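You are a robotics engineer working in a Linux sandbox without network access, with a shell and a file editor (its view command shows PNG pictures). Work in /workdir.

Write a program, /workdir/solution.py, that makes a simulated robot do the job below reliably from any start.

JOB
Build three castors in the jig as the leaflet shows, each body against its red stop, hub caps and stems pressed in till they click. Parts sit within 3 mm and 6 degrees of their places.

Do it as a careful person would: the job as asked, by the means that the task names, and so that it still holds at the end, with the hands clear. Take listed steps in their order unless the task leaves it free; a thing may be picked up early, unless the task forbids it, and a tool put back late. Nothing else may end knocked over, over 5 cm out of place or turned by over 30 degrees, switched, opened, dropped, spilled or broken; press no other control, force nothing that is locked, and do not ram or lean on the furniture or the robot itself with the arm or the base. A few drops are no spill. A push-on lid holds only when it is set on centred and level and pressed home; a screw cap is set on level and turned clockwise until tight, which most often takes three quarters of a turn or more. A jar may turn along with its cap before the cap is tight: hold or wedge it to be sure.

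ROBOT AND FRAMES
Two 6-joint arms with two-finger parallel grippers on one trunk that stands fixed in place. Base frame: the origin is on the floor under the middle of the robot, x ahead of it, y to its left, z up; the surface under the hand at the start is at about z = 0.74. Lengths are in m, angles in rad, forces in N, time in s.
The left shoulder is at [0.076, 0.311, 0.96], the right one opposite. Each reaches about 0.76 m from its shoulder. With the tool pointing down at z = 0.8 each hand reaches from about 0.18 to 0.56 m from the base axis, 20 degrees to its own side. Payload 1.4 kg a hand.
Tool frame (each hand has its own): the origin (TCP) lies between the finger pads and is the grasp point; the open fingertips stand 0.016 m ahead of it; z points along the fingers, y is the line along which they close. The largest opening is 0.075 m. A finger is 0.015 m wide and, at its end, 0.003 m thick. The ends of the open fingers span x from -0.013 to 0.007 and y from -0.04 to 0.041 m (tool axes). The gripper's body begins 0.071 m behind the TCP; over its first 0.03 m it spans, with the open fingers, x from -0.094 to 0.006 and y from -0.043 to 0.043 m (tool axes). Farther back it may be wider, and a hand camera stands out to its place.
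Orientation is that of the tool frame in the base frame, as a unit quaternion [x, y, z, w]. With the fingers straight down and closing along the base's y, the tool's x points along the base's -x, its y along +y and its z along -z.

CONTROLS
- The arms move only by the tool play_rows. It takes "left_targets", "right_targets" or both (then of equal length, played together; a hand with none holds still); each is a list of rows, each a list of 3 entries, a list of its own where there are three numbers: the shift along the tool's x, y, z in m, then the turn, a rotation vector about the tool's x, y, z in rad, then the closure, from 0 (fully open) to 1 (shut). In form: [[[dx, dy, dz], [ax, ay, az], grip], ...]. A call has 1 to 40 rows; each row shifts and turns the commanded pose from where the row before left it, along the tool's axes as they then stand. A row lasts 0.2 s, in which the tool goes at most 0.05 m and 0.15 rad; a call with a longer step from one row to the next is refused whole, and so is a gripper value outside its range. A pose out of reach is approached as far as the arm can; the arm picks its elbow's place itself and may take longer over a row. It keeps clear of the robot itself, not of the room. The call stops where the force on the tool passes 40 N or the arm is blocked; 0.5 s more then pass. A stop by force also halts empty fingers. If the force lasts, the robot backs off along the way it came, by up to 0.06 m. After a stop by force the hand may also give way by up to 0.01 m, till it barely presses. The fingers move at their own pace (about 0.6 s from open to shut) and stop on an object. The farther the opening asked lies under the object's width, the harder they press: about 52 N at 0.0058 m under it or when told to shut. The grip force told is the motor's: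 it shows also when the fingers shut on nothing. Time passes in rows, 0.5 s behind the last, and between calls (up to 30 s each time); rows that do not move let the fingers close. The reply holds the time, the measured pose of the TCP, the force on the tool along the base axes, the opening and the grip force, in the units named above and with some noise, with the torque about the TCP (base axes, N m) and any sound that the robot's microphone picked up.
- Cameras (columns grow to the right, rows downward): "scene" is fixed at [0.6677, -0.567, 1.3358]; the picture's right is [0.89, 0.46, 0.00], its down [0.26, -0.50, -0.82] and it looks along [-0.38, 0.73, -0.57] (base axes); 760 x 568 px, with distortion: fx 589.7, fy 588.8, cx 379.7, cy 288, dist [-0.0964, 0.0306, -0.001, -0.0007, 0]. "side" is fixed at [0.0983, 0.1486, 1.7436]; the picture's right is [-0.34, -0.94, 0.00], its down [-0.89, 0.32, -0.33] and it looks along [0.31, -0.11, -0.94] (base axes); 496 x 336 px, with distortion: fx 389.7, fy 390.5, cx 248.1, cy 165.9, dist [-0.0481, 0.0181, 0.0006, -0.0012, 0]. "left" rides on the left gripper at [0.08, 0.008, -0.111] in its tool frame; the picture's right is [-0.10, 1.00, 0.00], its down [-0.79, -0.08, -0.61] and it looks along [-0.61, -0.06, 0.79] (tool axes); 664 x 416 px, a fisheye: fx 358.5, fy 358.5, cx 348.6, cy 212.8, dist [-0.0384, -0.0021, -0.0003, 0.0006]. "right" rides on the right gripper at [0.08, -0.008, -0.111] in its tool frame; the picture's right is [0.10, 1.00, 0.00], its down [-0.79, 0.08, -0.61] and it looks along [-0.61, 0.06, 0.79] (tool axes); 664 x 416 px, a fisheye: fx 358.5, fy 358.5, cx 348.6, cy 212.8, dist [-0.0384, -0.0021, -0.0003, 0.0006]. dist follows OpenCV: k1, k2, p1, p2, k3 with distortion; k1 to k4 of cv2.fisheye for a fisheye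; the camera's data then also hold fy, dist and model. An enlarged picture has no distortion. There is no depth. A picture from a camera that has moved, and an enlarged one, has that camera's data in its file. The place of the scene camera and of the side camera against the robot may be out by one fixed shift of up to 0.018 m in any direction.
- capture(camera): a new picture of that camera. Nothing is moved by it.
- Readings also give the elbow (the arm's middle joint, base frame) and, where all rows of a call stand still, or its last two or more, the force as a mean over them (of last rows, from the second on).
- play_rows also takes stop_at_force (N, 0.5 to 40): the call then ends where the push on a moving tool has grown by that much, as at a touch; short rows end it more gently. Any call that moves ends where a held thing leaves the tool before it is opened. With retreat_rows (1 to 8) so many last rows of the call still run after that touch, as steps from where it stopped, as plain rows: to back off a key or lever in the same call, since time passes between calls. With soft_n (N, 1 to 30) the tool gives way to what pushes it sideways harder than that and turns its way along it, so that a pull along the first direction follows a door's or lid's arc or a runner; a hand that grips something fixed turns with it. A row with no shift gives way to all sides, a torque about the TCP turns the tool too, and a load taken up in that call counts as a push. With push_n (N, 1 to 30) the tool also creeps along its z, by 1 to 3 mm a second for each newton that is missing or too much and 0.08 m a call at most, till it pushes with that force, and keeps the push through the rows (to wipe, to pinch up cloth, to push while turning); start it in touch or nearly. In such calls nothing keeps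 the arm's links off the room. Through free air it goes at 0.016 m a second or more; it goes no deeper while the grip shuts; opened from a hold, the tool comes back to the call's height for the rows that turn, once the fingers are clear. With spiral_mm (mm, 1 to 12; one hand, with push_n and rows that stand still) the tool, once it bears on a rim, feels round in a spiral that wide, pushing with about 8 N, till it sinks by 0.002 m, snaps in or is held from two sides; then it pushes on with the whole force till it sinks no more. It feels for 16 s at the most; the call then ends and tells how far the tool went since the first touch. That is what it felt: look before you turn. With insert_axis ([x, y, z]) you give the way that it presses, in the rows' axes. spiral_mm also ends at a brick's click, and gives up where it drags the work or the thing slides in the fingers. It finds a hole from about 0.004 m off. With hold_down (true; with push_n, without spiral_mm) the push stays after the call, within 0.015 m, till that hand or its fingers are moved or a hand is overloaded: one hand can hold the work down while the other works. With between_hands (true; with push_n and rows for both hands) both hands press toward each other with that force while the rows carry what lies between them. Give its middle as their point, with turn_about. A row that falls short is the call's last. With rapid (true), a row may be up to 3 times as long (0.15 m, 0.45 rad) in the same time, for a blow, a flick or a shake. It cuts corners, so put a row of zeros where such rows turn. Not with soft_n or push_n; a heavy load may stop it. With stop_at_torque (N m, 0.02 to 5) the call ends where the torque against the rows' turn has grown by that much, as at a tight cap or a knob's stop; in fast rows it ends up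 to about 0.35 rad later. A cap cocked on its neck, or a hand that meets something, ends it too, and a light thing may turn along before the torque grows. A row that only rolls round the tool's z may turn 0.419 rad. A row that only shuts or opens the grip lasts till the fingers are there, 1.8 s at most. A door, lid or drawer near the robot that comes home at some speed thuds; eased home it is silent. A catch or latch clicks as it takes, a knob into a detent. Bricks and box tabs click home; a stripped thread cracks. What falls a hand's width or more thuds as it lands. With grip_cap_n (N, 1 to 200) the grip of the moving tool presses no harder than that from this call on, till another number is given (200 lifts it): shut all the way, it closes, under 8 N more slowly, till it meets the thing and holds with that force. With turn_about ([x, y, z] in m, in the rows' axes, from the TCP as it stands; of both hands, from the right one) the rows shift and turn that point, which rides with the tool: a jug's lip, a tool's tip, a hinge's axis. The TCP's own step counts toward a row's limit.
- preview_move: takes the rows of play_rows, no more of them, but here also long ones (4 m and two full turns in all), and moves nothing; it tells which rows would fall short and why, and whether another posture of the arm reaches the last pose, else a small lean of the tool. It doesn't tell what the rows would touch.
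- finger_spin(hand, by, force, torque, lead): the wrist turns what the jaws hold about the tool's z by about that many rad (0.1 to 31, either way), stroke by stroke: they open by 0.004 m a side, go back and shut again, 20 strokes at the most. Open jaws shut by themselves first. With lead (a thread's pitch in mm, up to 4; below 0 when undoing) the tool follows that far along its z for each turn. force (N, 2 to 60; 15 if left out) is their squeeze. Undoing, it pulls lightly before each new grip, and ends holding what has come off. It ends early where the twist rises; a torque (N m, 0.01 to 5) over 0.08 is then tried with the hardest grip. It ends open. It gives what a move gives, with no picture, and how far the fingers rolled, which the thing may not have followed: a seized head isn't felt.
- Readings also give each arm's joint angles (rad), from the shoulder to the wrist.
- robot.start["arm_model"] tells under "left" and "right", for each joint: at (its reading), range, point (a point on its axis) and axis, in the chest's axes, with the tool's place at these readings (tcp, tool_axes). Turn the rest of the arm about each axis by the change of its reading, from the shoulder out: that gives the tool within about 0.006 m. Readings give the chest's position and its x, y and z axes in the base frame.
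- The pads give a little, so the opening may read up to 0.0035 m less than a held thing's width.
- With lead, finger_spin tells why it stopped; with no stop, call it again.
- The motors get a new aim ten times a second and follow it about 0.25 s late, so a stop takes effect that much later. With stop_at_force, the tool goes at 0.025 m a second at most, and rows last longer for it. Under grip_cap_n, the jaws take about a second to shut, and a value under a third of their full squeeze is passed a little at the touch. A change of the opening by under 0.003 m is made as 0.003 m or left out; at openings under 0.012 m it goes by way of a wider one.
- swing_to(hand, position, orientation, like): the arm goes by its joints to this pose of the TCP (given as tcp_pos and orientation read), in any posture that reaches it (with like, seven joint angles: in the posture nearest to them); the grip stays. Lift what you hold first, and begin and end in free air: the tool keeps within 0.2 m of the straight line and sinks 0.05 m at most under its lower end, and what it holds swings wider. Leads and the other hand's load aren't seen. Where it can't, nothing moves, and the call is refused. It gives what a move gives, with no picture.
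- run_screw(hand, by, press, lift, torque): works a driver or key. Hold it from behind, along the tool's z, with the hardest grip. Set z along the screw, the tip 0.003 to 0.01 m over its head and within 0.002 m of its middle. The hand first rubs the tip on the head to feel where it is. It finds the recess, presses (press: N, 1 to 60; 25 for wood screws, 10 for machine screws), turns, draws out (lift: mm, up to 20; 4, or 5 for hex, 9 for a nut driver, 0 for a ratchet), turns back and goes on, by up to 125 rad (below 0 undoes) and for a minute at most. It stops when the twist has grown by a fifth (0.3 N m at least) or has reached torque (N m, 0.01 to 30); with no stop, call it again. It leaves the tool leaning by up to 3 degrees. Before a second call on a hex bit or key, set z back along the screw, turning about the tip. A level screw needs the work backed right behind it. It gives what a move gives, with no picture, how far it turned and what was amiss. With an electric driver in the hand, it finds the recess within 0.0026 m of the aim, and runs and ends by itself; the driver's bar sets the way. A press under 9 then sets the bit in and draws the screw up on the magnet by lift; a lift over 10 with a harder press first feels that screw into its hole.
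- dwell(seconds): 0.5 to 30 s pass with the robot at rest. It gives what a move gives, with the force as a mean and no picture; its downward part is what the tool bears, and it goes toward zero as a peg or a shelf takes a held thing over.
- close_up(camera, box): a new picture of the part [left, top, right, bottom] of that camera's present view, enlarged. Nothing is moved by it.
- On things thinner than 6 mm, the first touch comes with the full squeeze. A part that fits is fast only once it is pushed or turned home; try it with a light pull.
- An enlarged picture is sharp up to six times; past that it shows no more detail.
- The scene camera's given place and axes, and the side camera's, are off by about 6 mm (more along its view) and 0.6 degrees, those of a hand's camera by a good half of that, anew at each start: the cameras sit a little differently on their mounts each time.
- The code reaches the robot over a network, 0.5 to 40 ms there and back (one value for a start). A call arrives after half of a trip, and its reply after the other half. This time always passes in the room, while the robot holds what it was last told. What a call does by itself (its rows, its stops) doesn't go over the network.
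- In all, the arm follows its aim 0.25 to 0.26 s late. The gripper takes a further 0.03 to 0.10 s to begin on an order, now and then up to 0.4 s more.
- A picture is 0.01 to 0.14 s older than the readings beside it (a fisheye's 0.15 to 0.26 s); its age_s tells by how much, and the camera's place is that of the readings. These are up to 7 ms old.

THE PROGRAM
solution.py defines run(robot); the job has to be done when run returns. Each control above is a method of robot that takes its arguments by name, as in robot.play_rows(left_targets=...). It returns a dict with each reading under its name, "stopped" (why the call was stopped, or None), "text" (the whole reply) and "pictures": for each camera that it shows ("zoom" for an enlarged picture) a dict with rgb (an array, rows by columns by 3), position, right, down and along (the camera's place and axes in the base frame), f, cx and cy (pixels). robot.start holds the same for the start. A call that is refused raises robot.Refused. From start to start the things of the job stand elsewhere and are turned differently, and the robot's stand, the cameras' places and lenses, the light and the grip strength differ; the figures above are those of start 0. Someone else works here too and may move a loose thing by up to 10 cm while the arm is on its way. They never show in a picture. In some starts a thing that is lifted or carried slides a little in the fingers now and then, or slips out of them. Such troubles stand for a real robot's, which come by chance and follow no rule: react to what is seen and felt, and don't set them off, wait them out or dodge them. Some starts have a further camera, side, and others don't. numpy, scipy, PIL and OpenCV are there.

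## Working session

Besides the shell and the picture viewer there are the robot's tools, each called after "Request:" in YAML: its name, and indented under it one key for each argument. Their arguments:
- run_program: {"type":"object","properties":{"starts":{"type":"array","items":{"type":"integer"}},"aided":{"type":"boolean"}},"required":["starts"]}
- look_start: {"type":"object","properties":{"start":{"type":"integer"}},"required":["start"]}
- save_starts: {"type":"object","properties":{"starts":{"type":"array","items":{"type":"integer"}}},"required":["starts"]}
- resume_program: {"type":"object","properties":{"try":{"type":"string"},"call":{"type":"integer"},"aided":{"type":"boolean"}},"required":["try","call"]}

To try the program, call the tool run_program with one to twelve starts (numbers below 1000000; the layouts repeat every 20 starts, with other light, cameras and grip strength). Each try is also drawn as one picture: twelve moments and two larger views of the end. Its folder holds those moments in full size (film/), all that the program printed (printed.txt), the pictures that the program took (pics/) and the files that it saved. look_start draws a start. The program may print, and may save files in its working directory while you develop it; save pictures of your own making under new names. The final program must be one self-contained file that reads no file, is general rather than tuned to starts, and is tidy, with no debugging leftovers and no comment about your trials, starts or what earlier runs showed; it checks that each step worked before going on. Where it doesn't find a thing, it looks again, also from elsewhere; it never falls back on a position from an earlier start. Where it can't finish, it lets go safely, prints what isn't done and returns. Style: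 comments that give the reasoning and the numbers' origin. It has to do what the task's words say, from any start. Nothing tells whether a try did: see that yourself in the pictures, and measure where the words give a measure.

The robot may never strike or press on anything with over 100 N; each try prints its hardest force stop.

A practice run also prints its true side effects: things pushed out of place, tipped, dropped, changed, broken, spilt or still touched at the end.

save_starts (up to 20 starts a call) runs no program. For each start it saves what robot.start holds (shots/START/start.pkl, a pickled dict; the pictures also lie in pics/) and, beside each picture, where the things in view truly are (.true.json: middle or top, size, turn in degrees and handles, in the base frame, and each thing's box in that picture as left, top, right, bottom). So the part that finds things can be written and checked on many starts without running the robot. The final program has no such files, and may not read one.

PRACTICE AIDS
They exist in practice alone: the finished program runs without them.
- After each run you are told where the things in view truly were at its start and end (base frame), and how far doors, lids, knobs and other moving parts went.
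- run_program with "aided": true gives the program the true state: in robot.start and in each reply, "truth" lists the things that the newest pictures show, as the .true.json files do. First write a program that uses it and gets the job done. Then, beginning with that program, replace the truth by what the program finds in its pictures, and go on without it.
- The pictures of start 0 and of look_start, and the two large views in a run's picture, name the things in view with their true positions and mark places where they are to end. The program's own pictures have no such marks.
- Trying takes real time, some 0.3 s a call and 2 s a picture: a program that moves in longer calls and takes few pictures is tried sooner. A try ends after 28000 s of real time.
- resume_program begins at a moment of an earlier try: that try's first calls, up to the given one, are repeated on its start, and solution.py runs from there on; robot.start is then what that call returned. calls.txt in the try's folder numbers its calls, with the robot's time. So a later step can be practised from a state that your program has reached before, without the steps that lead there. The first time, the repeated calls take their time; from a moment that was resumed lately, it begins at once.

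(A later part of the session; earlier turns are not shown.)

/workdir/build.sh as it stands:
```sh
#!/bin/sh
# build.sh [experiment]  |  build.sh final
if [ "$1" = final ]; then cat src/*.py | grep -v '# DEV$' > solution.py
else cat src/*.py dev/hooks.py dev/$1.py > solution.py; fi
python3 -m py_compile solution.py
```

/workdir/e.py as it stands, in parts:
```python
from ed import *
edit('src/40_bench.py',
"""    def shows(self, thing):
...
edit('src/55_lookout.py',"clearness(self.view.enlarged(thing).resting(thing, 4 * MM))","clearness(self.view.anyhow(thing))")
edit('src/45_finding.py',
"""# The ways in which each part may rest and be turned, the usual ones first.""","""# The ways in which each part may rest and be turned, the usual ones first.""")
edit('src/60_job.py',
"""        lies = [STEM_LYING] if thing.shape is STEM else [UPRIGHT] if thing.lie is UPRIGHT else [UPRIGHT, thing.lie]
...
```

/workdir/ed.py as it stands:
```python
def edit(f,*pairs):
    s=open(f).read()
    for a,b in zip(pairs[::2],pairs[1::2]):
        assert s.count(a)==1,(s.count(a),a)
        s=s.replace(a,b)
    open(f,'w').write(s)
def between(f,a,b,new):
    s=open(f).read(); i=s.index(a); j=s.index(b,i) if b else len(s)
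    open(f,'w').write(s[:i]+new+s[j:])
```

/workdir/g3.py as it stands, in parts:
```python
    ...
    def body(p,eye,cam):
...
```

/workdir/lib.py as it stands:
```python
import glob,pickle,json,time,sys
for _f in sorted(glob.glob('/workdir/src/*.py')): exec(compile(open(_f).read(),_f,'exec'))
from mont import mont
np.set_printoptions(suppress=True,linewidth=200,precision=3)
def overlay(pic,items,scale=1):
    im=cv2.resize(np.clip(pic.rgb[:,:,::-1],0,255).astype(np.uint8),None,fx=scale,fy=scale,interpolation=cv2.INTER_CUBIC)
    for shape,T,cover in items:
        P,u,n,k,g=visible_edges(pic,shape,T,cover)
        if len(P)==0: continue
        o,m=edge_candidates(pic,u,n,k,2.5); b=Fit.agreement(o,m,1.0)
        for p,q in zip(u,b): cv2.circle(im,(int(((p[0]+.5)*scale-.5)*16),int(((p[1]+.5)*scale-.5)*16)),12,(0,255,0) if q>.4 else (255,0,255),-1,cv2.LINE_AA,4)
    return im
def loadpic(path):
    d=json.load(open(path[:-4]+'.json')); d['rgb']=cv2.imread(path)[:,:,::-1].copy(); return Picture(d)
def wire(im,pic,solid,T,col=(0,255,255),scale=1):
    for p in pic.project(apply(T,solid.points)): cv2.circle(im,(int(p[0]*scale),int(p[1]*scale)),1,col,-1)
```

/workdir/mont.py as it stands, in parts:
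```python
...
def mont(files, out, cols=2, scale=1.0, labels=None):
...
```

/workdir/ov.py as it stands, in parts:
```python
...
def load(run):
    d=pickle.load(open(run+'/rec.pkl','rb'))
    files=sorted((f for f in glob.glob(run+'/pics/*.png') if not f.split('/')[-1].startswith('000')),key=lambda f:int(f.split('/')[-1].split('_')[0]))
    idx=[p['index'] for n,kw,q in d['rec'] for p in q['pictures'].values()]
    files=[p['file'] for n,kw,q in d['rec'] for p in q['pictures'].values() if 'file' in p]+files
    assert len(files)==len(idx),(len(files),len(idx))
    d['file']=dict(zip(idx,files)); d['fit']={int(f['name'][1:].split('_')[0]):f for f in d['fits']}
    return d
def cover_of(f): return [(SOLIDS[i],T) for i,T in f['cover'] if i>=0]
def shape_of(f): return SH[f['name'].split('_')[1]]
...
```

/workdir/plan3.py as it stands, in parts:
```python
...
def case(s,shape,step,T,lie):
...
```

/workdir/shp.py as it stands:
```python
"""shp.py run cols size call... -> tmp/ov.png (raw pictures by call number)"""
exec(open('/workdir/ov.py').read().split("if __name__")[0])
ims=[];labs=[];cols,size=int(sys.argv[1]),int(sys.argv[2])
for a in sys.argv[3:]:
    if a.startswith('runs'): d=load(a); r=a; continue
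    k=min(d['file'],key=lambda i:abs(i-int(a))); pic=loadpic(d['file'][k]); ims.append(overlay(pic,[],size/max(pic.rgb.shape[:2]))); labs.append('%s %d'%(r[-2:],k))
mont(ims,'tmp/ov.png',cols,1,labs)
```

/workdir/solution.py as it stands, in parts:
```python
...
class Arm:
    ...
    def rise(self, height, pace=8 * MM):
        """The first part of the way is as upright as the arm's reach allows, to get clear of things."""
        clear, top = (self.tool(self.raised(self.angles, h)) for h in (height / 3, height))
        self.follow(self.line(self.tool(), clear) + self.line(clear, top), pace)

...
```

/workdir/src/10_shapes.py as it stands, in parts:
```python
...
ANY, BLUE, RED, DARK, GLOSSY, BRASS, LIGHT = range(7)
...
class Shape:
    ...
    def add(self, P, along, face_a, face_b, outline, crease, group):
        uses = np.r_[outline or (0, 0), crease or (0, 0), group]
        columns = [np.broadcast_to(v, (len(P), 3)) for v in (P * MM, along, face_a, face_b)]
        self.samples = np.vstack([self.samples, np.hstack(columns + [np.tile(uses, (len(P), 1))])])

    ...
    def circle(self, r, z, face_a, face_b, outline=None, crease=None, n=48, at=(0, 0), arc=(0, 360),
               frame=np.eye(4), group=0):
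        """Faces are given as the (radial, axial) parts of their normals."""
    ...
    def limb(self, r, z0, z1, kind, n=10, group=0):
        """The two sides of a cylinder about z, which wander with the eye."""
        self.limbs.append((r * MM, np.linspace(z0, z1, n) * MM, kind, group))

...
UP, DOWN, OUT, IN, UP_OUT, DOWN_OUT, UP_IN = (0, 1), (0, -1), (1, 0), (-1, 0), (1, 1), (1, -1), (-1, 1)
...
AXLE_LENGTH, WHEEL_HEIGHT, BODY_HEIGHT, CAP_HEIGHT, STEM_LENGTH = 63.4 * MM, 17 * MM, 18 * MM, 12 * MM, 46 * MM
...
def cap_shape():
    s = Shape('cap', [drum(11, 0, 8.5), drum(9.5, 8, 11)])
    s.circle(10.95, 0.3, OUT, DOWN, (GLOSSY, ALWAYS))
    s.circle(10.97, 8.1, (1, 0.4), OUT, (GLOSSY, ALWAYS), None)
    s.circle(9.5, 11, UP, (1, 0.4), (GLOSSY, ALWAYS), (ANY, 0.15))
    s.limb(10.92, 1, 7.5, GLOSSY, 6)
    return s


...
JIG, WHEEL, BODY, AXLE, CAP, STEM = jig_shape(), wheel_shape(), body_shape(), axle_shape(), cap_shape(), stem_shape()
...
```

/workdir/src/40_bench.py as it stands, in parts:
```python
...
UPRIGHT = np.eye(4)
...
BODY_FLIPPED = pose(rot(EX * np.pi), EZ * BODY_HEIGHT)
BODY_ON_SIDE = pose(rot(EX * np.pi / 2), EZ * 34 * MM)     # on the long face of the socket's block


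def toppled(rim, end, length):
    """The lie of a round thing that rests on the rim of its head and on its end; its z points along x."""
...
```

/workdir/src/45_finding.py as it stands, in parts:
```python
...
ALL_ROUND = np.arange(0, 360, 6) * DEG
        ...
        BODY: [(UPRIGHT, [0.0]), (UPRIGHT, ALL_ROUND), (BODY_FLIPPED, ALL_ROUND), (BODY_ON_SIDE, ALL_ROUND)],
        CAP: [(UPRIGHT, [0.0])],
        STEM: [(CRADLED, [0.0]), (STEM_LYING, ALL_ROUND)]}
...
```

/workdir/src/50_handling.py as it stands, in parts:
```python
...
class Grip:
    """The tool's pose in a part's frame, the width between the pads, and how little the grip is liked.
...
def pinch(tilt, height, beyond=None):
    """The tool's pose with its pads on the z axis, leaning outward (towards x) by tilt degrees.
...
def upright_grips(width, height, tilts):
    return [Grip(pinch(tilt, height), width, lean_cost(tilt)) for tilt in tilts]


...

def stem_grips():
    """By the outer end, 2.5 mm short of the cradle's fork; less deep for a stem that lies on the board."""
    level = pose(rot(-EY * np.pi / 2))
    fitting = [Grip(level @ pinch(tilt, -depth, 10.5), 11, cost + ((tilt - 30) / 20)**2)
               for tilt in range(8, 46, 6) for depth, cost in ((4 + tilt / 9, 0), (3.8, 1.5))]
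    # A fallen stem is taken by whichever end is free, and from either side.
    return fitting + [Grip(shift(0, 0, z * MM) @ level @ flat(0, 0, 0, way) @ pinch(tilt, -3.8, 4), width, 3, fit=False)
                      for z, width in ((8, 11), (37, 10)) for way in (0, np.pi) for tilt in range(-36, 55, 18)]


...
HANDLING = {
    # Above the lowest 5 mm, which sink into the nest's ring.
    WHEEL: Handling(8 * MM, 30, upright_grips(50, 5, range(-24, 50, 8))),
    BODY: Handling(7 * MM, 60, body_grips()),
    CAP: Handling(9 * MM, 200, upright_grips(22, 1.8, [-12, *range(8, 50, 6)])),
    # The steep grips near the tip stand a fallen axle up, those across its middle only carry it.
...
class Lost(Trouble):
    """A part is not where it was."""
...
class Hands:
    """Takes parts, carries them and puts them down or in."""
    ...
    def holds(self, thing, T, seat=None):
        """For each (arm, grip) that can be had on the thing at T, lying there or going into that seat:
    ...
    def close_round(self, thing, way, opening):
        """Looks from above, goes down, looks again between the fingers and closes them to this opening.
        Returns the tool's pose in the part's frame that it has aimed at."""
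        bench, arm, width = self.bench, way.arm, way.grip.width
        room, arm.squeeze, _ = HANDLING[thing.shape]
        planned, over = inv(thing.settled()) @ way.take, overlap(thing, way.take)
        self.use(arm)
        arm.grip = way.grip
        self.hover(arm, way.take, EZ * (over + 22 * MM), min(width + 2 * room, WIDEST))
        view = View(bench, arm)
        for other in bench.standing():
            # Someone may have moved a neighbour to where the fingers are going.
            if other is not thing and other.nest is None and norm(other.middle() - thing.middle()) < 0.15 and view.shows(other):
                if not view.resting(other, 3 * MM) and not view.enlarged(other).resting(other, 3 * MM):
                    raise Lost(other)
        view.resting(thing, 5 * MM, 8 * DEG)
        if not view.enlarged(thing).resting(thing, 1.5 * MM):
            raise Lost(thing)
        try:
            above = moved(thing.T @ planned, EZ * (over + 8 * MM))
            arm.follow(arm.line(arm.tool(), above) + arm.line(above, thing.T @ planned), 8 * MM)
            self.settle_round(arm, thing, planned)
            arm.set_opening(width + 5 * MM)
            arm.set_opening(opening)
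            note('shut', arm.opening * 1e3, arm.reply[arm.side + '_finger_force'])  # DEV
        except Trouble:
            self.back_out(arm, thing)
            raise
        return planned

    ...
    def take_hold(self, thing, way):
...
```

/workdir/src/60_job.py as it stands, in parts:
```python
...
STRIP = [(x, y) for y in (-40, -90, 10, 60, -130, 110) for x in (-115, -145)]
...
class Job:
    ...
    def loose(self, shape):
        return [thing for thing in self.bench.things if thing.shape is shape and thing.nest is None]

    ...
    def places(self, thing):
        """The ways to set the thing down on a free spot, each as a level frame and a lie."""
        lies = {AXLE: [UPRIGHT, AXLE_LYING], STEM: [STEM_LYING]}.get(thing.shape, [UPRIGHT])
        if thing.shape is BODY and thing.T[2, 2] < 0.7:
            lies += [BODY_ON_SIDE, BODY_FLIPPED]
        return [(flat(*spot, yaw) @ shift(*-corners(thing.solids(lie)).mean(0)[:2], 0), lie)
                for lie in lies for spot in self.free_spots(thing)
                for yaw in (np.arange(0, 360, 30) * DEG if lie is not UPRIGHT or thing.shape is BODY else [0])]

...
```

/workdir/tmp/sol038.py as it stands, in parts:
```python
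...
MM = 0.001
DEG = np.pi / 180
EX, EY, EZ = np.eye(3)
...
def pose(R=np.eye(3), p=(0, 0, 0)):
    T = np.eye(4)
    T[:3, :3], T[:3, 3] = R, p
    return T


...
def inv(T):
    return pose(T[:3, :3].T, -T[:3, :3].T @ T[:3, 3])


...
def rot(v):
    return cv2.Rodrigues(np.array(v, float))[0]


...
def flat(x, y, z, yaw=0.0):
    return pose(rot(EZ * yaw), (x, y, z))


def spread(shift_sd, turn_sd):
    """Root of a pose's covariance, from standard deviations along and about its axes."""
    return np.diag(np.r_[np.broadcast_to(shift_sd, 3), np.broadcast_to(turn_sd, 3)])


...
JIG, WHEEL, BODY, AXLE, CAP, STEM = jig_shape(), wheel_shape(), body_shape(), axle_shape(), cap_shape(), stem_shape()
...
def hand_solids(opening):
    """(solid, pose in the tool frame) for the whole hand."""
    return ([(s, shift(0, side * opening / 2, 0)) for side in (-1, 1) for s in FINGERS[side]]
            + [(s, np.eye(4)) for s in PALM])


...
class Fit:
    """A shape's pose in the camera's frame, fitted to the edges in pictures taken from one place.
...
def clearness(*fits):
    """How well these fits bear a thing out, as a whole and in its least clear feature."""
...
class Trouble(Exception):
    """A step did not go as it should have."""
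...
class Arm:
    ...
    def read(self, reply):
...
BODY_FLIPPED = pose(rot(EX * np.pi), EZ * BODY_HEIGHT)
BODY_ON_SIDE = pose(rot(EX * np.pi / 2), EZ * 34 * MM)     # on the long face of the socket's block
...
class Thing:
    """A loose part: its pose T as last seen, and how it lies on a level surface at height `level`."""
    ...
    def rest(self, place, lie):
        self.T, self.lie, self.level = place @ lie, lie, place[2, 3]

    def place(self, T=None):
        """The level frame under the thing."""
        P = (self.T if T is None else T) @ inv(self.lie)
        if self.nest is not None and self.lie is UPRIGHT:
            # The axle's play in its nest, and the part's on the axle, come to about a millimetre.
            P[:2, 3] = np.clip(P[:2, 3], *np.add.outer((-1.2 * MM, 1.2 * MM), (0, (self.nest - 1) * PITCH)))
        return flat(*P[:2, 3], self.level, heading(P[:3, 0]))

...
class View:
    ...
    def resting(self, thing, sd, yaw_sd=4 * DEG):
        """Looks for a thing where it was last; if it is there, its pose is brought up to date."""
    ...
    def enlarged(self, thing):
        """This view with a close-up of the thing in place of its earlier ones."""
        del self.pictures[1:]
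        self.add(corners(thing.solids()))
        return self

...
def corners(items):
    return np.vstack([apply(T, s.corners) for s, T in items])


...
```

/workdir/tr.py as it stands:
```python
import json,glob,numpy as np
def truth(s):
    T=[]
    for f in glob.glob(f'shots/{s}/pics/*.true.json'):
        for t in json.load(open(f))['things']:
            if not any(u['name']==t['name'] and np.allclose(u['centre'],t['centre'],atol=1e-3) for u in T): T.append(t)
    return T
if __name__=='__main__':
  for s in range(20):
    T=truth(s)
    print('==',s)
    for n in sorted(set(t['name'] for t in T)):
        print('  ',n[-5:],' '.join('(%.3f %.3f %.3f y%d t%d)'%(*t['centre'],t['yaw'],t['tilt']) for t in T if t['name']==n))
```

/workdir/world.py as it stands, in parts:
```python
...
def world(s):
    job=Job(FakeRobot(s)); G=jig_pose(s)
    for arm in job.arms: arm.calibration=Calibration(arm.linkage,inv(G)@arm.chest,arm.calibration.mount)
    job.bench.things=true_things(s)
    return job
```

View /workdir/tmp/ov.png

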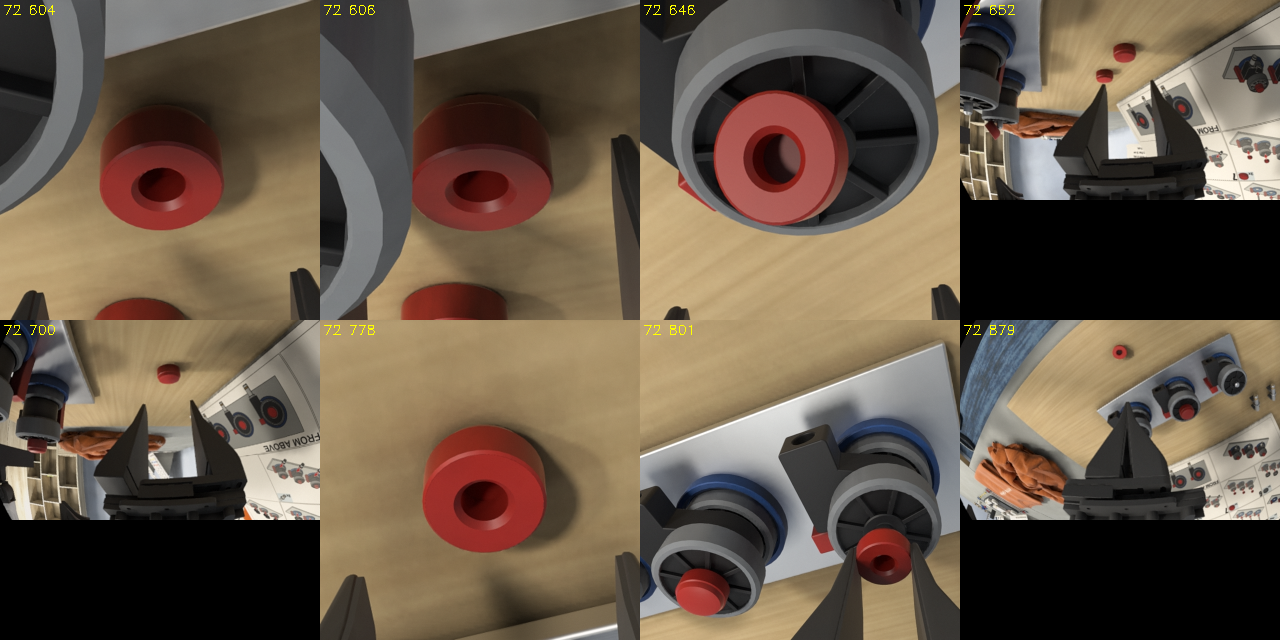

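```bash
cd /workdir && cat ov.py | head -40; grep -n 'CAP_HEIGHT' src/*.py | cut -c1-120; cat plan3.py | head -50
```

```text
"""ov.py run cols size fitnumber[:picindex]... -> tmp/ov.png"""
exec(open('/workdir/lib.py').read())
SOLIDS=[s for sh in (JIG,WHEEL,BODY,AXLE,CAP,STEM) for s in sh.solids]+JIG.rings+FINGERS[-1]+FINGERS[1]+PALM+JIG.walls+[SLAB]
SH={s.name:s for s in (JIG,WHEEL,BODY,AXLE,CAP,STEM,OPEN_FINGERS)}
def load(run):
    d=pickle.load(open(run+'/rec.pkl','rb'))
    files=sorted((f for f in glob.glob(run+'/pics/*.png') if not f.split('/')[-1].startswith('000')),key=lambda f:int(f.split('/')[-1].split('_')[0]))
    idx=[p['index'] for n,kw,q in d['rec'] for p in q['pictures'].values()]
    files=[p['file'] for n,kw,q in d['rec'] for p in q['pictures'].values() if 'file' in p]+files
    assert len(files)==len(idx),(len(files),len(idx))
    d['file']=dict(zip(idx,files)); d['fit']={int(f['name'][1:].split('_')[0]):f for f in d['fits']}
    return d
def cover_of(f): return [(SOLIDS[i],T) for i,T in f['cover'] if i>=0]
def shape_of(f): return SH[f['name'].split('_')[1]]
def refit(d,k): f=d['fit'][k]; return Fit([loadpic(d['file'][i]) for i in f['pics']],shape_of(f),f['guess'],f['root'],cover_of(f))
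if __name__=='__main__':
    d=load(sys.argv[1]); ims=[]; labs=[]; size=int(sys.argv[3])
    for a in sys.argv[4:]:
        raw=a.endswith('r'); a=a.rstrip('r'); k,*p=a.split(':'); f=d['fit'][int(k)]
        pic=loadpic(d['file'][f['pics'][int(p[0]) if p else -1]])
        im=overlay(pic,[] if raw else [(shape_of(f),f['T'],cover_of(f))],size/max(pic.rgb.shape[:2]))
        ims.append(im); labs.append('%s %.2f'%(f['name'],f['share']))
    mont(ims,'tmp/ov.png',int(sys.argv[2]),1,labs)
src/10_shapes.py:113:AXLE_LENGTH, WHEEL_HEIGHT, BODY_HEIGHT, CAP_HEIGHT, STEM_LENGTH = 63.4 * MM, 17 * MM, 18 * MM, 12 *
"""plan3.py layout : planner on odd lies"""
exec(open('/workdir/world.py').read())
def note(*a): pass
NAMES={id(v):k for k,v in list(globals().items()) if isinstance(v,np.ndarray) and v.shape==(4,4)}
def case(s,shape,step,T,lie):
    job=world(s); H=job.hands; out=[]
    def pick(thing,way): H.working=way.arm; H.cur=thing; H.take=way.take
    def set_down(arm,tool,place,lie):
        t=H.cur; out.append('[%s ->%s %s yaw%.0f tilt %.0f/%.0f]'%(arm.side[0],(place[:2,3]*1e3).round().astype(int),NAMES.get(id(lie)),heading(place[:3,0])/DEG,np.arccos(-H.take[2,2])/DEG,np.arccos(-tool[2,2])/DEG)); t.rest(place,lie)
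    H.pick,H.set_down=pick,set_down; H.working=job.arms[0]; t0=time.time()
    for k,(sh,_) in enumerate(STEPS[:step+1]):
        for nest in (0,1,2)[:2 if k==step else 3]:
            t=job.loose(sh)[0]; seat=job.seat(nest)
            t.rest(seat.T@inv(IN_SOCKET),IN_SOCKET) if sh is STEM else t.rest(seat.T,UPRIGHT); t.nest=nest; job.castors[nest].append(t)
    t=job.loose(shape)[0]; t.rest(T,lie)
    if shape is STEM: job.bench.fixtures+=[(f,flat(.1,y,0)@CRADLED) for f in FORKS for y in(.151,.206,.261)]
    try: t,w=job.choose(shape,2); out.append('%s%.1f'%(w.arm.side[0],w.cost))
    except Trouble as e: out.append('FAIL')
    print(s,shape.name,(T[:2,3]*1e3).round(),'%.0f'%(heading(T[:3,0])/DEG),' '.join(out),' %.0fs'%(time.time()-t0),flush=True)
if __name__=='__main__':
  rng=np.random.default_rng(1)
  for s in map(int,sys.argv[2:]):
    if sys.argv[1]=='body':
        for xy in ((-.09,-.03),(.04,-.19),(.095,.0)): case(s,BODY,2,flat(*xy,0,rng.uniform(-3,3)),BODY_FLIPPED)
    if sys.argv[1]=='stem':
        case(s,STEM,5,flat(.0955,.151,0),pose(rot(EY*45*DEG),EZ*3.9*MM))
        for xy in ((-.09,.08),(.085,.1)): case(s,STEM,5,flat(*xy,0,rng.uniform(-3,3)),STEM_LYING)
```

```bash
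cd /workdir && python3 - <<'E'
from ed import *
edit('src/10_shapes.py',"""    s.limb(10.92, 1, 7.5, GLOSSY, 6)
""","""    s.limb(10.92, 1, 7.5, GLOSSY, 6)
    s.circle(5.4, 0, DOWN, (-1, -1), (ANY, 0.3), (ANY, 0.3), n=24, group=1)
""")
edit('src/40_bench.py',"""BODY_ON_SIDE = pose(rot(EX * np.pi / 2), EZ * 34 * MM)     # on the long face of the socket's block
""","""BODY_ON_SIDE = pose(rot(EX * np.pi / 2), EZ * 34 * MM)     # on the long face of the socket's block
CAP_FLIPPED = pose(rot(EX * np.pi), EZ * CAP_HEIGHT)
CAP_ON_SIDE = pose(rot(EY * np.pi / 2), EZ * 11 * MM)
""")
E
./build.sh x0; head -20 lib.py; cat > t5.py <<'E'
exec(open('/workdir/ov.py').read().split("if __name__")[0])
ims=[];labs=[]
for run in sys.argv[1:]:
    d=load(run); seen=set()
    for k,f in sorted(d['fit'].items()):
        if shape_of(f) is CAP and f['what']=='fit' and len(f['pics'])==2 and f['pics'][-1] not in seen and f['share']>.3:
            W=f['camera']@f['T']
            if W[2,3]>.02: continue
            seen.add(f['pics'][-1]); pics=[loadpic(d['file'][i]) for i in f['pics']]; out=[]
            for lie in (UPRIGHT,CAP_FLIPPED):
                T=flat(*W[:2,3],0)@lie; root=spread([1.5*MM,1.5*MM,1.2*MM],[.3*DEG,.3*DEG,1*DEG])
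                g=Fit(pics,CAP,inv(f['camera'])@T,root,cover_of(f)); out+=[clearness(g),g.share,(f['camera']@g.T)[2,3]*1e3]
            print(run[-2:],f['pics'][-1],np.round(out,2))
            if out[3]>out[0]: ims.append(overlay(pics[-1],[(CAP,g.T,cover_of(f))],300/pics[-1].rgb.shape[0])); labs.append(str(f['pics'][-1]))
if ims: mont(ims[:4],'tmp/ov.png',4,1,labs)
E
python3 t5.py runs/037_start72 runs/038_start8[13] runs/038_start94
```

```text
import glob,pickle,json,time,sys
for _f in sorted(glob.glob('/workdir/src/*.py')): exec(compile(open(_f).read(),_f,'exec'))
from mont import mont
np.set_printoptions(suppress=True,linewidth=200,precision=3)
def overlay(pic,items,scale=1):
    im=cv2.resize(np.clip(pic.rgb[:,:,::-1],0,255).astype(np.uint8),None,fx=scale,fy=scale,interpolation=cv2.INTER_CUBIC)
    for shape,T,cover in items:
        P,u,n,k,g=visible_edges(pic,shape,T,cover)
        if len(P)==0: continue
        o,m=edge_candidates(pic,u,n,k,2.5); b=Fit.agreement(o,m,1.0)
        for p,q in zip(u,b): cv2.circle(im,(int(((p[0]+.5)*scale-.5)*16),int(((p[1]+.5)*scale-.5)*16)),12,(0,255,0) if q>.4 else (255,0,255),-1,cv2.LINE_AA,4)
    return im
def loadpic(path):
    d=json.load(open(path[:-4]+'.json')); d['rgb']=cv2.imread(path)[:,:,::-1].copy(); return Picture(d)
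def wire(im,pic,solid,T,col=(0,255,255),scale=1):
    for p in pic.project(apply(T,solid.points)): cv2.circle(im,(int(p[0]*scale),int(p[1]*scale)),1,col,-1)
72 578 [ 0.81  0.81  0.62  0.07  0.51 10.66]
72 604 [ 0.49  0.49 -0.36  0.67  0.71 11.46]
72 653 [ 0.79  0.79  0.34  0.17  0.5  10.14]
72 701 [ 0.8   0.8  -0.96  0.13  0.48  8.99]
72 760 [ 0.51  0.51  0.2   0.71  0.71 12.27]
72 778 [ 0.51  0.51  0.03  0.69  0.69 12.11]
72 884 [ 0.52  0.52  0.85  0.73  0.73 12.34]
72 982 [ 0.5   0.5   1.28  0.76  0.76 12.92]
72 1082 [ 0.5   0.5   1.69  0.75  0.75 12.61]
72 1132 [ 0.41  0.41 -1.54  0.78  0.78 12.75]
72 1242 [ 0.48  0.48  1.43  0.73  0.73 12.4 ]
72 1330 [ 0.58  0.58  4.68  0.73  0.73 13.35]
72 1422 [ 0.53  0.53  0.63  0.74  0.74 12.49]
81 352 [ 0.78  0.78 -1.    0.18  0.49  9.25]
81 379 [0.64 0.64 0.37 0.16 0.41 9.88]
81 407 [ 0.78  0.78 -0.66  0.23  0.49 10.19]
83 400 [ 0.8   0.8  -0.88  0.33  0.55  7.97]
83 434 [ 0.8   0.8  -0.84  0.2   0.51  9.23]
83 464 [ 0.76  0.76 -0.87  0.14  0.5   8.78]
94 371 [ 0.8   0.8   0.52  0.2   0.51 10.07]
94 402 [0.78 0.78 0.43 0.12 0.53 8.72]
94 434 [0.86 0.86 0.12 0.16 0.52 9.86]
```

```bash
cd /workdir && python3 - <<'E'
from ed import *
edit('src/45_finding.py',"        CAP: [(UPRIGHT, [0.0])],","        CAP: [(UPRIGHT, [0.0]), (CAP_ON_SIDE, ALL_ROUND)],")
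edit('src/50_handling.py',"def stem_grips():",'''def cap_grips():
    """Low on its wall. A cap that fell on its top is righted like a body."""
    turning = [inv(lie) @ pinch(tilt, 1.8) for lie in (UPRIGHT, CAP_FLIPPED) for tilt in (-36, -30, 0, 20, 40, 48, 54, 60)]
    return upright_grips(22, 1.8, [-12, *range(8, 50, 6)]) + [Grip(tool, 22, 3, fit=False) for tool in turning]


def stem_grips():''',
"upright_grips(22, 1.8, [-12, *range(8, 50, 6)])),","cap_grips()),",
"""        if not view.enlarged(thing).resting(thing, 1.5 * MM):
            raise Lost(thing)
""","""        fit = view.enlarged(thing).resting(thing, 1.5 * MM)
        if thing.shape is CAP and thing.lie is UPRIGHT:
            # Only its bore tells a cap that lies on its top, and only a close-up shows that.
            flipped = Thing(CAP, thing.place(), CAP_FLIPPED)
            if clearness(view.resting(flipped, 1.5 * MM)) > max(clearness(fit), 0.5):
                thing.rest(flipped.place(), CAP_FLIPPED)
                raise Trouble('the cap lies upside down')
        if not fit:
            raise Lost(thing)
""")
edit('src/60_job.py',"""        if thing.shape is BODY and thing.T[2, 2] < 0.7:
            lies += [BODY_ON_SIDE, BODY_FLIPPED]
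""","""        if thing.T[2, 2] < 0.7:
            lies += {BODY: [BODY_ON_SIDE, BODY_FLIPPED], CAP: [CAP_ON_SIDE, CAP_FLIPPED]}.get(thing.shape, [])
""","if lie is not UPRIGHT or thing.shape is BODY else [0])]","if abs(lie[2, 2]) < 0.7 or thing.shape is BODY else [0])]")
edit('plan3.py',"    if sys.argv[1]=='stem':","""    if sys.argv[1]=='cap':
        for xy in ((-.087,-.07),(.079,.007)): case(s,CAP,4,flat(*xy,0,rng.uniform(-3,3)),CAP_FLIPPED)
        case(s,CAP,4,flat(.11,.03,0,rng.uniform(-3,3)),CAP_ON_SIDE)
    if sys.argv[1]=='stem':""")
E
./build.sh x0; (python3 plan3.py cap 0 3 6 > tmp/a.txt &  python3 plan3.py cap 8 12 14 > tmp/b.txt; wait); cat tmp/a.txt tmp/b.txt | cut -c1-230
```

```text
0 cap [-87. -70.] 4 FAIL  10s
0 cap [79.  7.] 155 FAIL  10s
0 cap [110.  30.] -122 FAIL  10s
3 cap [-87. -70.] 154 FAIL  9s
3 cap [79.  7.] -65 FAIL  9s
3 cap [110.  30.] -26 FAIL  8s
6 cap [-87. -70.] 113 FAIL  9s
6 cap [79.  7.] -31 FAIL  9s
6 cap [110.  30.] 17 FAIL  8s
8 cap [-87. -70.] 4 FAIL  11s
8 cap [79.  7.] 155 FAIL  10s
8 cap [110.  30.] -122 FAIL  10s
12 cap [-87. -70.] 154 FAIL  11s
12 cap [79.  7.] -65 FAIL  11s
12 cap [110.  30.] -26 FAIL  10s
14 cap [-87. -70.] 113 FAIL  12s
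14 cap [79.  7.] -31 FAIL  11s
14 cap [110.  30.] 17 FAIL  11s
```

```bash
cd /workdir && cat > t6.py <<'E'
exec(open('/workdir/world.py').read())
def note(*a): pass
job=world(0); H=job.hands; t=job.loose(CAP)[0]
G=HANDLING[CAP].grips
for i,g in enumerate(G):
    row=[]
    for lie in (UPRIGHT,CAP_FLIPPED,CAP_ON_SIDE,CAP_ON_SIDE@flat(0,0,0,np.pi)):
        T=lie@g.tool; low=corners([(s,T@P) for s,P in hand_solids(.04)])[:,2].min()
        row.append('%4.0f/%5.1f'%(np.degrees(np.arctan2(-T[2,0],-T[2,2])),low*1e3))
    print(i,*row)
for lie,n in((UPRIGHT,'up'),(CAP_FLIPPED,'fl'),(CAP_ON_SIDE,'side')):
    S=set()
    for place,l in [(flat(x*MM,y*MM,0,yaw),lie) for x,y in STRIP[:5] for yaw in (np.arange(0,360,30)*DEG if n=='side' else [0])]:
        S|={(a.side[0],G.index(g)) for a,g in H.holds(t,place@l)}
    print(n,sorted(S))
E
python3 t6.py
```

```text
0  -12/  1.8  168/-248.5 -102/-165.7   78/-72.7
1    8/  1.8 -172/-271.4  -82/-98.2   98/-119.4
2   14/  1.8 -166/-279.6  -76/-84.9  104/-133.0
3   20/  1.8 -160/-284.6  -70/-70.5  110/-145.0
4   26/  1.8 -154/-286.3  -64/-55.3  116/-155.4
5   32/  1.8 -148/-284.8  -58/-39.4  122/-163.9
6   38/  1.8 -142/-280.1  -52/-26.5  128/-170.5
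7   44/  1.8 -136/-272.1  -46/-15.0  134/-175.1
8  -36/  1.8  144/-200.9 -126/-244.1   54/-10.4
9  -30/  1.8  150/-216.7 -120/-228.3   60/-26.8
10   -0/  1.8 -180/-255.8  -90/-114.0   90/-99.0
11   20/  1.8 -160/-284.6  -70/-70.5  110/-145.0
12   40/  1.8 -140/-277.8  -50/-22.7  130/-172.3
13   48/  1.8 -132/-265.1  -42/ -7.2  138/-177.0
14   54/-12.4 -126/-252.1  -36/  4.2  144/-193.3
15   60/-28.8 -120/-236.2  -30/  4.5  150/-209.4
16  144/-200.9  -36/  1.8 -126/-244.1   54/-10.4
17  150/-216.7  -30/  1.8 -120/-228.3   60/-26.8
18 -180/-255.8   -0/  1.8  -90/-114.0   90/-99.0
19 -160/-284.6   20/  1.8  -70/-70.5  110/-145.0
20 -140/-277.8   40/  1.8  -50/-22.7  130/-172.3
21 -132/-265.1   48/  1.8  -42/ -7.2  138/-177.0
22 -126/-252.1   54/-12.4  -36/  4.2  144/-193.3
23 -120/-236.2   60/-28.8  -30/  4.5  150/-209.4
up [('l', 0), ('l', 1), ('l', 2), ('l', 3), ('l', 4), ('l', 5), ('l', 6), ('l', 7), ('l', 8), ('l', 9), ('l', 10), ('l', 11), ('l', 12), ('l', 13), ('r', 0), ('r', 1), ('r', 2), ('r', 3), ('r', 4), ('r', 5), ('r', 6), ('r', 7), ('r', 8), ('r', 9), ('r', 10), ('r', 11), ('r', 12), ('r', 13)]
fl [('l', 16), ('l', 17), ('l', 18), ('l', 19), ('l', 20), ('l', 21), ('r', 16), ('r', 17), ('r', 18), ('r', 19), ('r', 20), ('r', 21)]
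side [('l', 14), ('l', 15), ('l', 22), ('l', 23), ('r', 13), ('r', 14), ('r', 15), ('r', 22), ('r', 23)]
```

```bash
cd /workdir && sed -i 's/pinch(tilt, 1.8) for lie in (UPRIGHT, CAP_FLIPPED) for tilt in (-36, -30, 0, 20, 40, 48, 54, 60)/pinch(tilt, 3, 6.5) for lie in (UPRIGHT, CAP_FLIPPED) for tilt in (0, 20, 40, 52)/' src/50_handling.py && python3 t6.py | tail -11; (python3 plan3.py cap 0 3 6 > tmp/a.txt &  python3 plan3.py cap 8 12 14 > tmp/b.txt; wait); cat tmp/a.txt tmp/b.txt | cut -c1-250
```

```text
8   -0/  3.0 -180/-257.0  -90/-114.5   90/-98.5
9   20/  3.0 -160/-285.8  -70/-70.0  110/-145.5
10   40/  3.0 -140/-279.0  -50/-22.0  130/-172.9
11   52/ -5.7 -128/-258.0  -38/  1.1  142/-187.8
12 -180/-257.0   -0/  3.0  -90/-114.5   90/-98.5
13 -160/-285.8   20/  3.0  -70/-70.0  110/-145.5
14 -140/-279.0   40/  3.0  -50/-22.0  130/-172.9
15 -128/-258.0   52/ -5.7  -38/  1.1  142/-187.8
up [('l', 0), ('l', 1), ('l', 2), ('l', 3), ('l', 4), ('l', 5), ('l', 6), ('l', 7), ('l', 8), ('l', 9), ('l', 10), ('l', 11), ('r', 0), ('r', 1), ('r', 2), ('r', 3), ('r', 4), ('r', 5), ('r', 6), ('r', 7), ('r', 8), ('r', 9), ('r', 10), ('r', 11)]
fl [('l', 12), ('l', 13), ('l', 14), ('l', 15), ('r', 12), ('r', 13), ('r', 14), ('r', 15)]
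side [('l', 11), ('l', 15), ('r', 11), ('r', 15)]
0 cap [-87. -70.] 4 [l ->[-115   17] CAP_ON_SIDE yaw-90 tilt 52/38] [l ->[-115  -90] UPRIGHT yaw0 tilt 38/52] l0.3  16s
0 cap [79.  7.] 155 [l ->[-115  -90] CAP_FLIPPED yaw0 tilt 20/20] [l ->[-115   17] CAP_ON_SIDE yaw-90 tilt 52/38] [l ->[-115  -90] UPRIGHT yaw0 tilt 38/52] l0.3  23s
0 cap [110.  30.] -122 FAIL  8s
3 cap [-87. -70.] 154 FAIL  6s
3 cap [79.  7.] -65 FAIL  6s
3 cap [110.  30.] -26 FAIL  6s
6 cap [-87. -70.] 113 [l ->[-115   17] CAP_ON_SIDE yaw-90 tilt 52/38] [l ->[-115   10] UPRIGHT yaw0 tilt 38/52] l0.3  13s
6 cap [79.  7.] -31 [l ->[-115   10] CAP_FLIPPED yaw0 tilt 20/20] [l ->[-115   17] CAP_ON_SIDE yaw-90 tilt 52/38] [l ->[-115   10] UPRIGHT yaw0 tilt 38/52] l0.3  19s
6 cap [110.  30.] 17 FAIL  5s
8 cap [-87. -70.] 4 [l ->[-115   17] CAP_ON_SIDE yaw-90 tilt 52/38] [l ->[-115  -90] UPRIGHT yaw0 tilt 38/52] l0.2  16s
8 cap [79.  7.] 155 [l ->[-115  -90] CAP_FLIPPED yaw0 tilt 20/20] [l ->[-115   17] CAP_ON_SIDE yaw-90 tilt 52/38] [l ->[-115  -90] UPRIGHT yaw0 tilt 38/52] l0.2  23s
8 cap [110.  30.] -122 FAIL  8s
12 cap [-87. -70.] 154 [l ->[-115   17] CAP_ON_SIDE yaw-90 tilt 52/38] [l ->[-115  -90] UPRIGHT yaw0 tilt 38/52] l0.3  18s
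12 cap [79.  7.] -65 [l ->[-115  -90] CAP_FLIPPED yaw0 tilt 20/20] [l ->[-115   17] CAP_ON_SIDE yaw-90 tilt 52/38] [l ->[-115  -90] UPRIGHT yaw0 tilt 38/52] l0.3  26s
12 cap [110.  30.] -26 FAIL  7s
14 cap [-87. -70.] 113 [r ->[-145  -47] CAP_ON_SIDE yaw90 tilt 52/38] [r ->[-115   10] UPRIGHT yaw0 tilt 38/52] l0.5  17s
14 cap [79.  7.] -31 [l ->[-115   10] CAP_FLIPPED yaw0 tilt 20/20] [r ->[-145  -47] CAP_ON_SIDE yaw90 tilt 52/38] [r ->[-115   10] UPRIGHT yaw0 tilt 38/52] l0.5  24s
14 cap [110.  30.] 17 FAIL  7s
```

```bash
cd /workdir && python3 - <<'E'
from ed import *
between('src/50_handling.py',"def cap_grips():","def stem_grips():",'''def cap_grips():
    """Low on its wall. Two quarter turns right a cap that fell on its top; they take all the lean that the
    hand has over the board, 52 degrees outward and 38 inward."""
    others = [inv(lie) @ pinch(tilt, 3, 6.5) for lie in (UPRIGHT, CAP_FLIPPED) for tilt in (0, 20, 40, 52)]
    others += [inv(CAP_ON_SIDE) @ flat(4.5 * MM, 0, 0, way) @ pinch(tilt, 6) for way in (0, np.pi) for tilt in (0, 20, 40)]
    return upright_grips(22, 1.8, [-12, *range(8, 50, 6)]) + [Grip(tool, 22, 3, fit=False) for tool in others]


''')
E
python3 plan3.py cap 0 14 | cut -c1-250 | grep '110'; ./build.sh x1; cat >> solution.py <<'E'
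RESUME=('/workdir/runs/037_start72',603)
_pk=Hands.pick
def pick2(self,thing,way):
    if len(REC)>590: self.take_hold(thing,way); way.arm.rise(25*MM)
    else: _pk(self,thing,way)
Hands.pick=pick2
E
```

```text
0 cap [110.  30.] -122 FAIL  8s
14 cap [110.  30.] -26 [l ->[-145  -33] CAP_ON_SIDE yaw-90 tilt 20/20] [r ->[-115   10] UPRIGHT yaw0 tilt 38/52] l0.5  18s
```

Request:
resume_program:
  try: "037_start72"
  call: 603
  aided: true

```text
start 72: the program ran to its end; ended at 1706 s after 335 calls; force stops 0; side effects: none; picture: runs/041_start72/film.png
truly, at the start (base frame, m): castor axle middle [0.333, -0.132, 0.78], turned 136.0 degrees; castor wheel middle [0.35, 0.415, 0.757], turned -90.0 degrees; castor wheel middle [0.35, 0.335, 0.757], turned -90.0 degrees; castor body middle [0.36, -0.062, 0.758], turned -90.0 degrees; castor axle middle [0.549, -0.165, 0.78], turned 152.0 degrees; castor wheel middle [0.43, 0.415, 0.757], turned -90.0 degrees; castor wheel middle [0.43, 0.335, 0.757], turned -90.0 degrees; castor body middle [0.45, -0.062, 0.758], turned -90.0 degrees; castor axle middle [0.342, 0.019, 0.78], turned 72.0 degrees; castor wheel middle [0.51, 0.415, 0.757], turned -90.0 degrees; castor wheel middle [0.51, 0.335, 0.757], turned -90.0 degrees; castor body middle [0.54, -0.062, 0.758], turned -90.0 degrees; hub cap middle [0.6, 0.19, 0.755], turned -90.0 degrees; castor stem middle [0.592, 0.406, 0.766], turned -90.0 degrees; hub cap middle [0.6, 0.13, 0.755], turned -90.0 degrees; castor stem middle [0.592, 0.351, 0.766], turned -90.0 degrees
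truly, at the end (base frame, m): castor axle middle [0.47, 0.145, 0.79], turned 166.0 degrees; castor wheel middle [0.47, 0.235, 0.77], turned -163.0 degrees; castor wheel middle [0.47, 0.145, 0.805], turned -125.0 degrees; castor body middle [0.46, 0.048, 0.788], turned -90.0 degrees; castor axle middle [0.47, 0.235, 0.79], turned -173.0 degrees; castor wheel middle [0.47, 0.145, 0.77], turned -164.0 degrees; castor wheel middle [0.47, 0.055, 0.77], turned -150.0 degrees; castor body middle [0.46, 0.228, 0.788], turned -91.0 degrees; castor axle middle [0.47, 0.055, 0.79], turned 86.0 degrees; castor wheel middle [0.471, 0.235, 0.805], turned -121.0 degrees; castor wheel middle [0.47, 0.055, 0.805], turned -126.0 degrees; castor body middle [0.46, 0.138, 0.788], turned -91.0 degrees; hub cap middle [0.47, 0.235, 0.821], turned 140.0 degrees; castor stem middle [0.427, 0.123, 0.788], turned -91.0 degrees; hub cap middle [0.47, 0.055, 0.821], turned -66.0 degrees; castor stem middle [0.427, 0.213, 0.788], turned -91.0 degrees
```

```bash
cd /workdir && cat runs/041_start72/printed.txt; grep -v '   jig\|   fit\|   held\|line up\|tried\|press\|landed\|vice miss' runs/041_start72/log.txt | awk '$1>600' | cut -c1-120 | head -60; python3 shp.py 4 320 runs/041_start72 $(grep -n 'pick miss\|set down' runs/041_start72/log.txt | awk -F'[: ]' '$2>603{print $2}' | head -8)
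```

```text
601 candidate cap 0.56 0.89 [79.  7. -0.] 0.01
601 ways cap 0 0.47 left 3
604 TROUBLE Trouble('the cap lies upside down')
604 ways cap 0 1.11 left 3
609 pick miss [ 0.26 -0.4   0.55] [-0.11 -0.48 -0.09]
611 shut 20.70 58.30
632 TEXT heard: snap
638 sitting cap 0.77 [-0.89  0.93  0.06] 1.19 0.01
638 DONE cap 0 1190.80
638 ways cap 1 1.39 left 2
643 pick miss [ 0.23  0.44 -0.39] [ 0.23 -0.1   0.01]
645 shut 20.30 58.30
662 TEXT heard: snap
668 sitting cap 0.80 [-1.21  0.1  -0.01] 1.18 0.01
668 DONE cap 1 1236.10
668 ways cap 2 inf None 1
668 detour 17.19 left [77.48  5.98 10.82] [-115.  -90.    0.] 0.00 False
673 pick miss [0.28 0.05 0.41] [ 0.34 -0.05  0.14]
675 shut 20.70 57.60
680 set down 0.05 [ 0.87 -0.97 -4.78]
683 ways cap 2 inf None 1
683 detour 11.91 left [-115.  -90.   12.] [-115.     16.88    0.  ] -90.00 False
688 pick miss [-0.74  0.4  -0.96] [ 0.15 -0.72  0.14]
690 shut 20.20 57.30
696 set down -0.22 [0.58 0.87 0.88]
699 ways cap 2 inf None 1
699 detour 5.95 left [-115.     16.88   11.  ] [-115.  -90.    0.] 0.00 True
705 pick miss [ 0.93 -0.97  1.33] [-0.18 -0.03 -0.23]
707 pick miss [-0.14  0.34 -0.33] [-0.26 -0.17 -0.2 ]
709 shut 20.10 58.10
715 set down 0.03 [ 1.56 -1.81 -1.6 ]
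718 ways cap 2 0.26 left 1
723 pick miss [ 0.32 -0.24 -0.65] [ 0.12 -0.05 -0.2 ]
725 shut 20.60 57.90
743 TEXT heard: snap
749 sitting cap 0.83 [-1.17  0.09  0.48] 0.32 0.00
749 DONE cap 2 1410.80
749 ways stem 0 0.95 left 3
754 pick miss [ 0.32  0.06 -0.43] [-0.18 -0.12  0.2 ]
756 shut 9.50 57.90
776 home -1.53 [ 1.75 -0.29 -2.71]
782 sitting stem 0.74 [-2.22 -0.53  0.01] 0.21 0.00
795 TEXT heard: snap
796 clamped 55.90 58.20 [0.1  0.43 0.37] 4
800 DONE stem 0 1491.50
800 ways stem 1 0.85 left 2
805 pick miss [-0.73 -0.77 -0.69] [0.02 0.13 0.1 ]
807 shut 9.50 57.70
829 home -0.33 [ 0.5   0.14 -0.7 ]
835 sitting stem 0.72 [-1.73  0.09  0.12] 0.24 -0.00
846 TEXT heard: snap
847 clamped 55.90 58.00 [ 0.01  0.33 -1.95] 5
851 DONE stem 1 1574.50
851 ways stem 2 0.90 left 1
856 pick miss [-0.03 -0.57 -1.54] [ 0.01 -0.22  0.04]
858 pick miss [-1.88 -0.32 -1.67] [0.01 0.36 0.03]
860 pick miss [1.33 0.03 1.26] [-0.    0.1   0.05]
862 shut 9.50 58.00
904 home -0.88 [ 1.79 -0.16 -3.58]
910 sitting stem 0.73 [-0.86 -0.22 -0.08] 0.53 0.00Traceback (most recent call last):
  File "/workdir/shp.py", line 5, in <module>
    if a.startswith('runs'): d=load(a); r=a; continue
                               ~~~~^^^
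  File "<string>", line 10, in load
AssertionError: (407, 406)
```

View /workdir/tmp/ov.png

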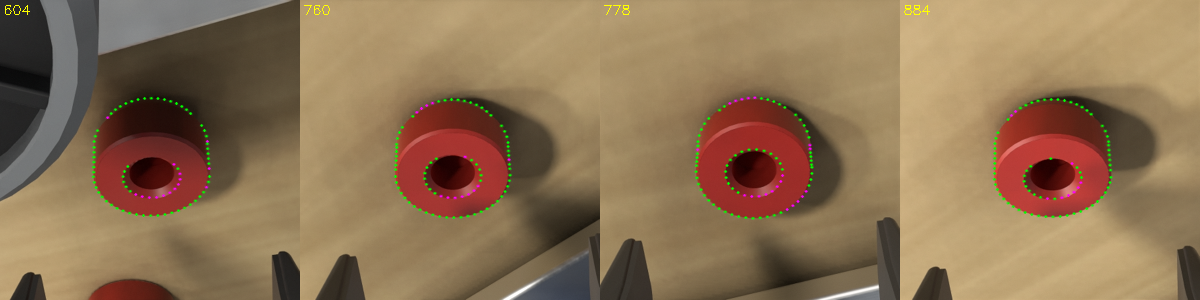

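```bash
cd /workdir && grep -v '   jig\|   fit\|   held\|line up\|tried\|press\|landed\|vice miss\|pick miss\|shut\|TEXT' runs/037_start75/log.txt | awk '/DROP stem/{n=NR; buf=""} {buf=buf"\n"$0} END{print buf}' | cut -c1-110 | head -40
```

```text
718 DROP stem at [  6.75  49.38 114.26]
719 TROUBLE Stopped('test drop')
725 candidate stem 0.23 0.40 [  2. 103.  27.] 6.40
725 candidate stem 0.23 0.28 [45. 35. 17.] 0.00
728 confirm stem 0.53 [  7. 105.  28.]
729 guess 0.54 [  0.11 102.42  30.54] [0.98 0.17 0.02]
732 stereo 0.42 0.47 0.37 [ 17.28 108.01  33.17] [ 0.97  0.23 -0.12] False
732 candidate stem 0.44 0.60 [52. 45.  5.] -28.75
732 candidate stem 0.30 0.54 [11. 91. 16.] 26.40
732 candidate stem 0.27 0.06 [-43. -47.  16.] 90.00
732 candidate stem 0.26 0.00 [22. 55. 16.] -24.00
732 candidate stem 0.26 0.09 [ 41. -35.  16.] 91.46
732 candidate stem 0.26 0.30 [32. -4. 16.] -78.00
732 candidate stem 0.25 0.00 [ 31. 106.   5.] 3.98
732 candidate stem 0.23 0.14 [21.  9. 16.] 42.00
732 candidate stem 0.22 0.08 [ -4. 122.  16.] 180.00
732 candidate stem 0.22 0.04 [39. 53. 16.] 90.00
735 confirm stem 0.65 [53. 45.  5.]
738 confirm stem 0.62 [12. 90. 15.]
738 ways stem 1 inf None 1
738 detour 8.26 left [52.7  44.87  4.76] [-127.06  -19.11    0.  ] -60.00 False
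750 set down 0.62 [ 2.   -2.67 -9.41]
753 ways stem 1 3.00 left 1
778 home -1.19 [ 0.09 -0.02  0.54]
784 sitting stem 0.68 [-2.63 -0.5  -0.29] 0.70 -0.00
796 clamped 55.90 50.20 [ 0.01  0.47 -1.96] 5
800 DONE stem 1 1374.20
816 candidate stem 0.23 0.08 [-100. -386.    8.] -5.28
816 candidate stem 0.30 0.03 [24. 73. 16.] 53.17
816 candidate stem 0.26 0.13 [ -87. -400.   -3.] 15.35
816 candidate stem 0.25 0.10 [ 111. -418.   -3.] 152.40
816 candidate stem 0.25 0.06 [-203.  289.   -3.] -84.00
816 candidate stem 0.24 0.07 [41. 30. 16.] -91.60
816 candidate stem 0.24 0.04 [ 33. 135.  16.] -59.15
816 candidate stem 0.24 0.09 [  41. -108.   16.] 91.45
832 candidate stem 0.39 0.00 [108. 340.   9.] -1.35
832 candidate stem 0.28 0.02 [143. 340.   8.] 0.00
832 candidate stem 0.28 0.01 [147. 316.  17.] -0.00
832 candidate stem 0.26 0.02 [203. 316.  17.] 0.15
```

```bash
cd /workdir && grep 'DROP stem\|confirm stem\|stereo\|guess\|TROUBLE\|DONE stem\|candidate stem' runs/037_start75/log.txt | awk '$1>600 && ($1<718 || $1>815)' | awk '!/candidate/ || $5>0.3' | cut -c1-100 | head -40; ls runs/037_start75/film | tail -3
```

```text
613 DROP stem at [ 81.03 133.16 103.73]
614 TROUBLE Stopped('test drop')
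620 candidate stem 0.40 0.54 [ 90. 186.  16.] 4.39
621 confirm stem 0.54 [ 89. 182.  16.]
622 guess 0.65 [ 93.34 185.89   5.16] [0.99 0.07 0.09]
625 stereo 0.64 0.65 0.63 [117.74 187.76   8.07] [0.99 0.06 0.09] False
676 DONE stem 0 1152.30
685 DROP stem at [ 16.72  52.83 110.68]
686 TROUBLE Stopped('test drop')
692 candidate stem 0.27 0.47 [  7. 103.  27.] 6.32
695 confirm stem 0.53 [  8. 105.  27.]
696 guess 0.60 [  6.64 105.45  28.28] [1.   0.04 0.02]
699 stereo 0.40 0.00 0.40 [ 18.89 106.1   28.82] [ 0.96  0.25 -0.13] False
699 candidate stem 0.30 0.50 [18. 83. 16.] 27.48
699 candidate stem 0.23 0.36 [144. 154.   5.] -162.00
702 confirm stem 0.61 [  8. 101.  16.]
705 confirm stem 0.01 [144. 154.   5.]
706 guess 0.45 [132.83 154.23  -4.03] [-0.62 -0.06  0.79]
709 stereo 0.21 0.17 0.21 [126.02 153.1   12.43] [-0.94 -0.11  0.33] False
832 candidate stem 0.30 0.40 [  37. -104.   16.] 92.92
832 candidate stem 0.27 0.41 [-140.  348.   -3.] -60.00
835 confirm stem 0.00 [  37. -104.   16.]
836 guess 0.29 [ 37.99 -92.49  18.02] [-0.09  0.98  0.16]
839 confirm stem 0.00 [-140.  348.   -3.]
840 guess 0.16 [-149.76  338.95   25.07] [ 0.66 -0.64 -0.4 ]
856 candidate stem 0.26 0.45 [  2. 108.  27.] 1.83
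859 confirm stem 0.58 [  7. 104.  27.]
859 candidate stem 0.34 0.52 [  7. 101.  16.] 11.13
862 confirm stem 0.50 [ 12. 104.  15.]
863 guess 0.62 [  5.88 105.01  11.54] [0.64 0.05 0.77]
866 stereo 0.38 0.00 0.38 [ 14.2  103.59  23.9 ] [ 0.92 -0.03  0.4 ] False
09_1129s.png
10_1396s.png
11_1623s.png
```

```bash
cd /workdir && python3 shp.py 3 420 runs/037_start75 694 695 699 858 859 866
```

```text
(no output)
```

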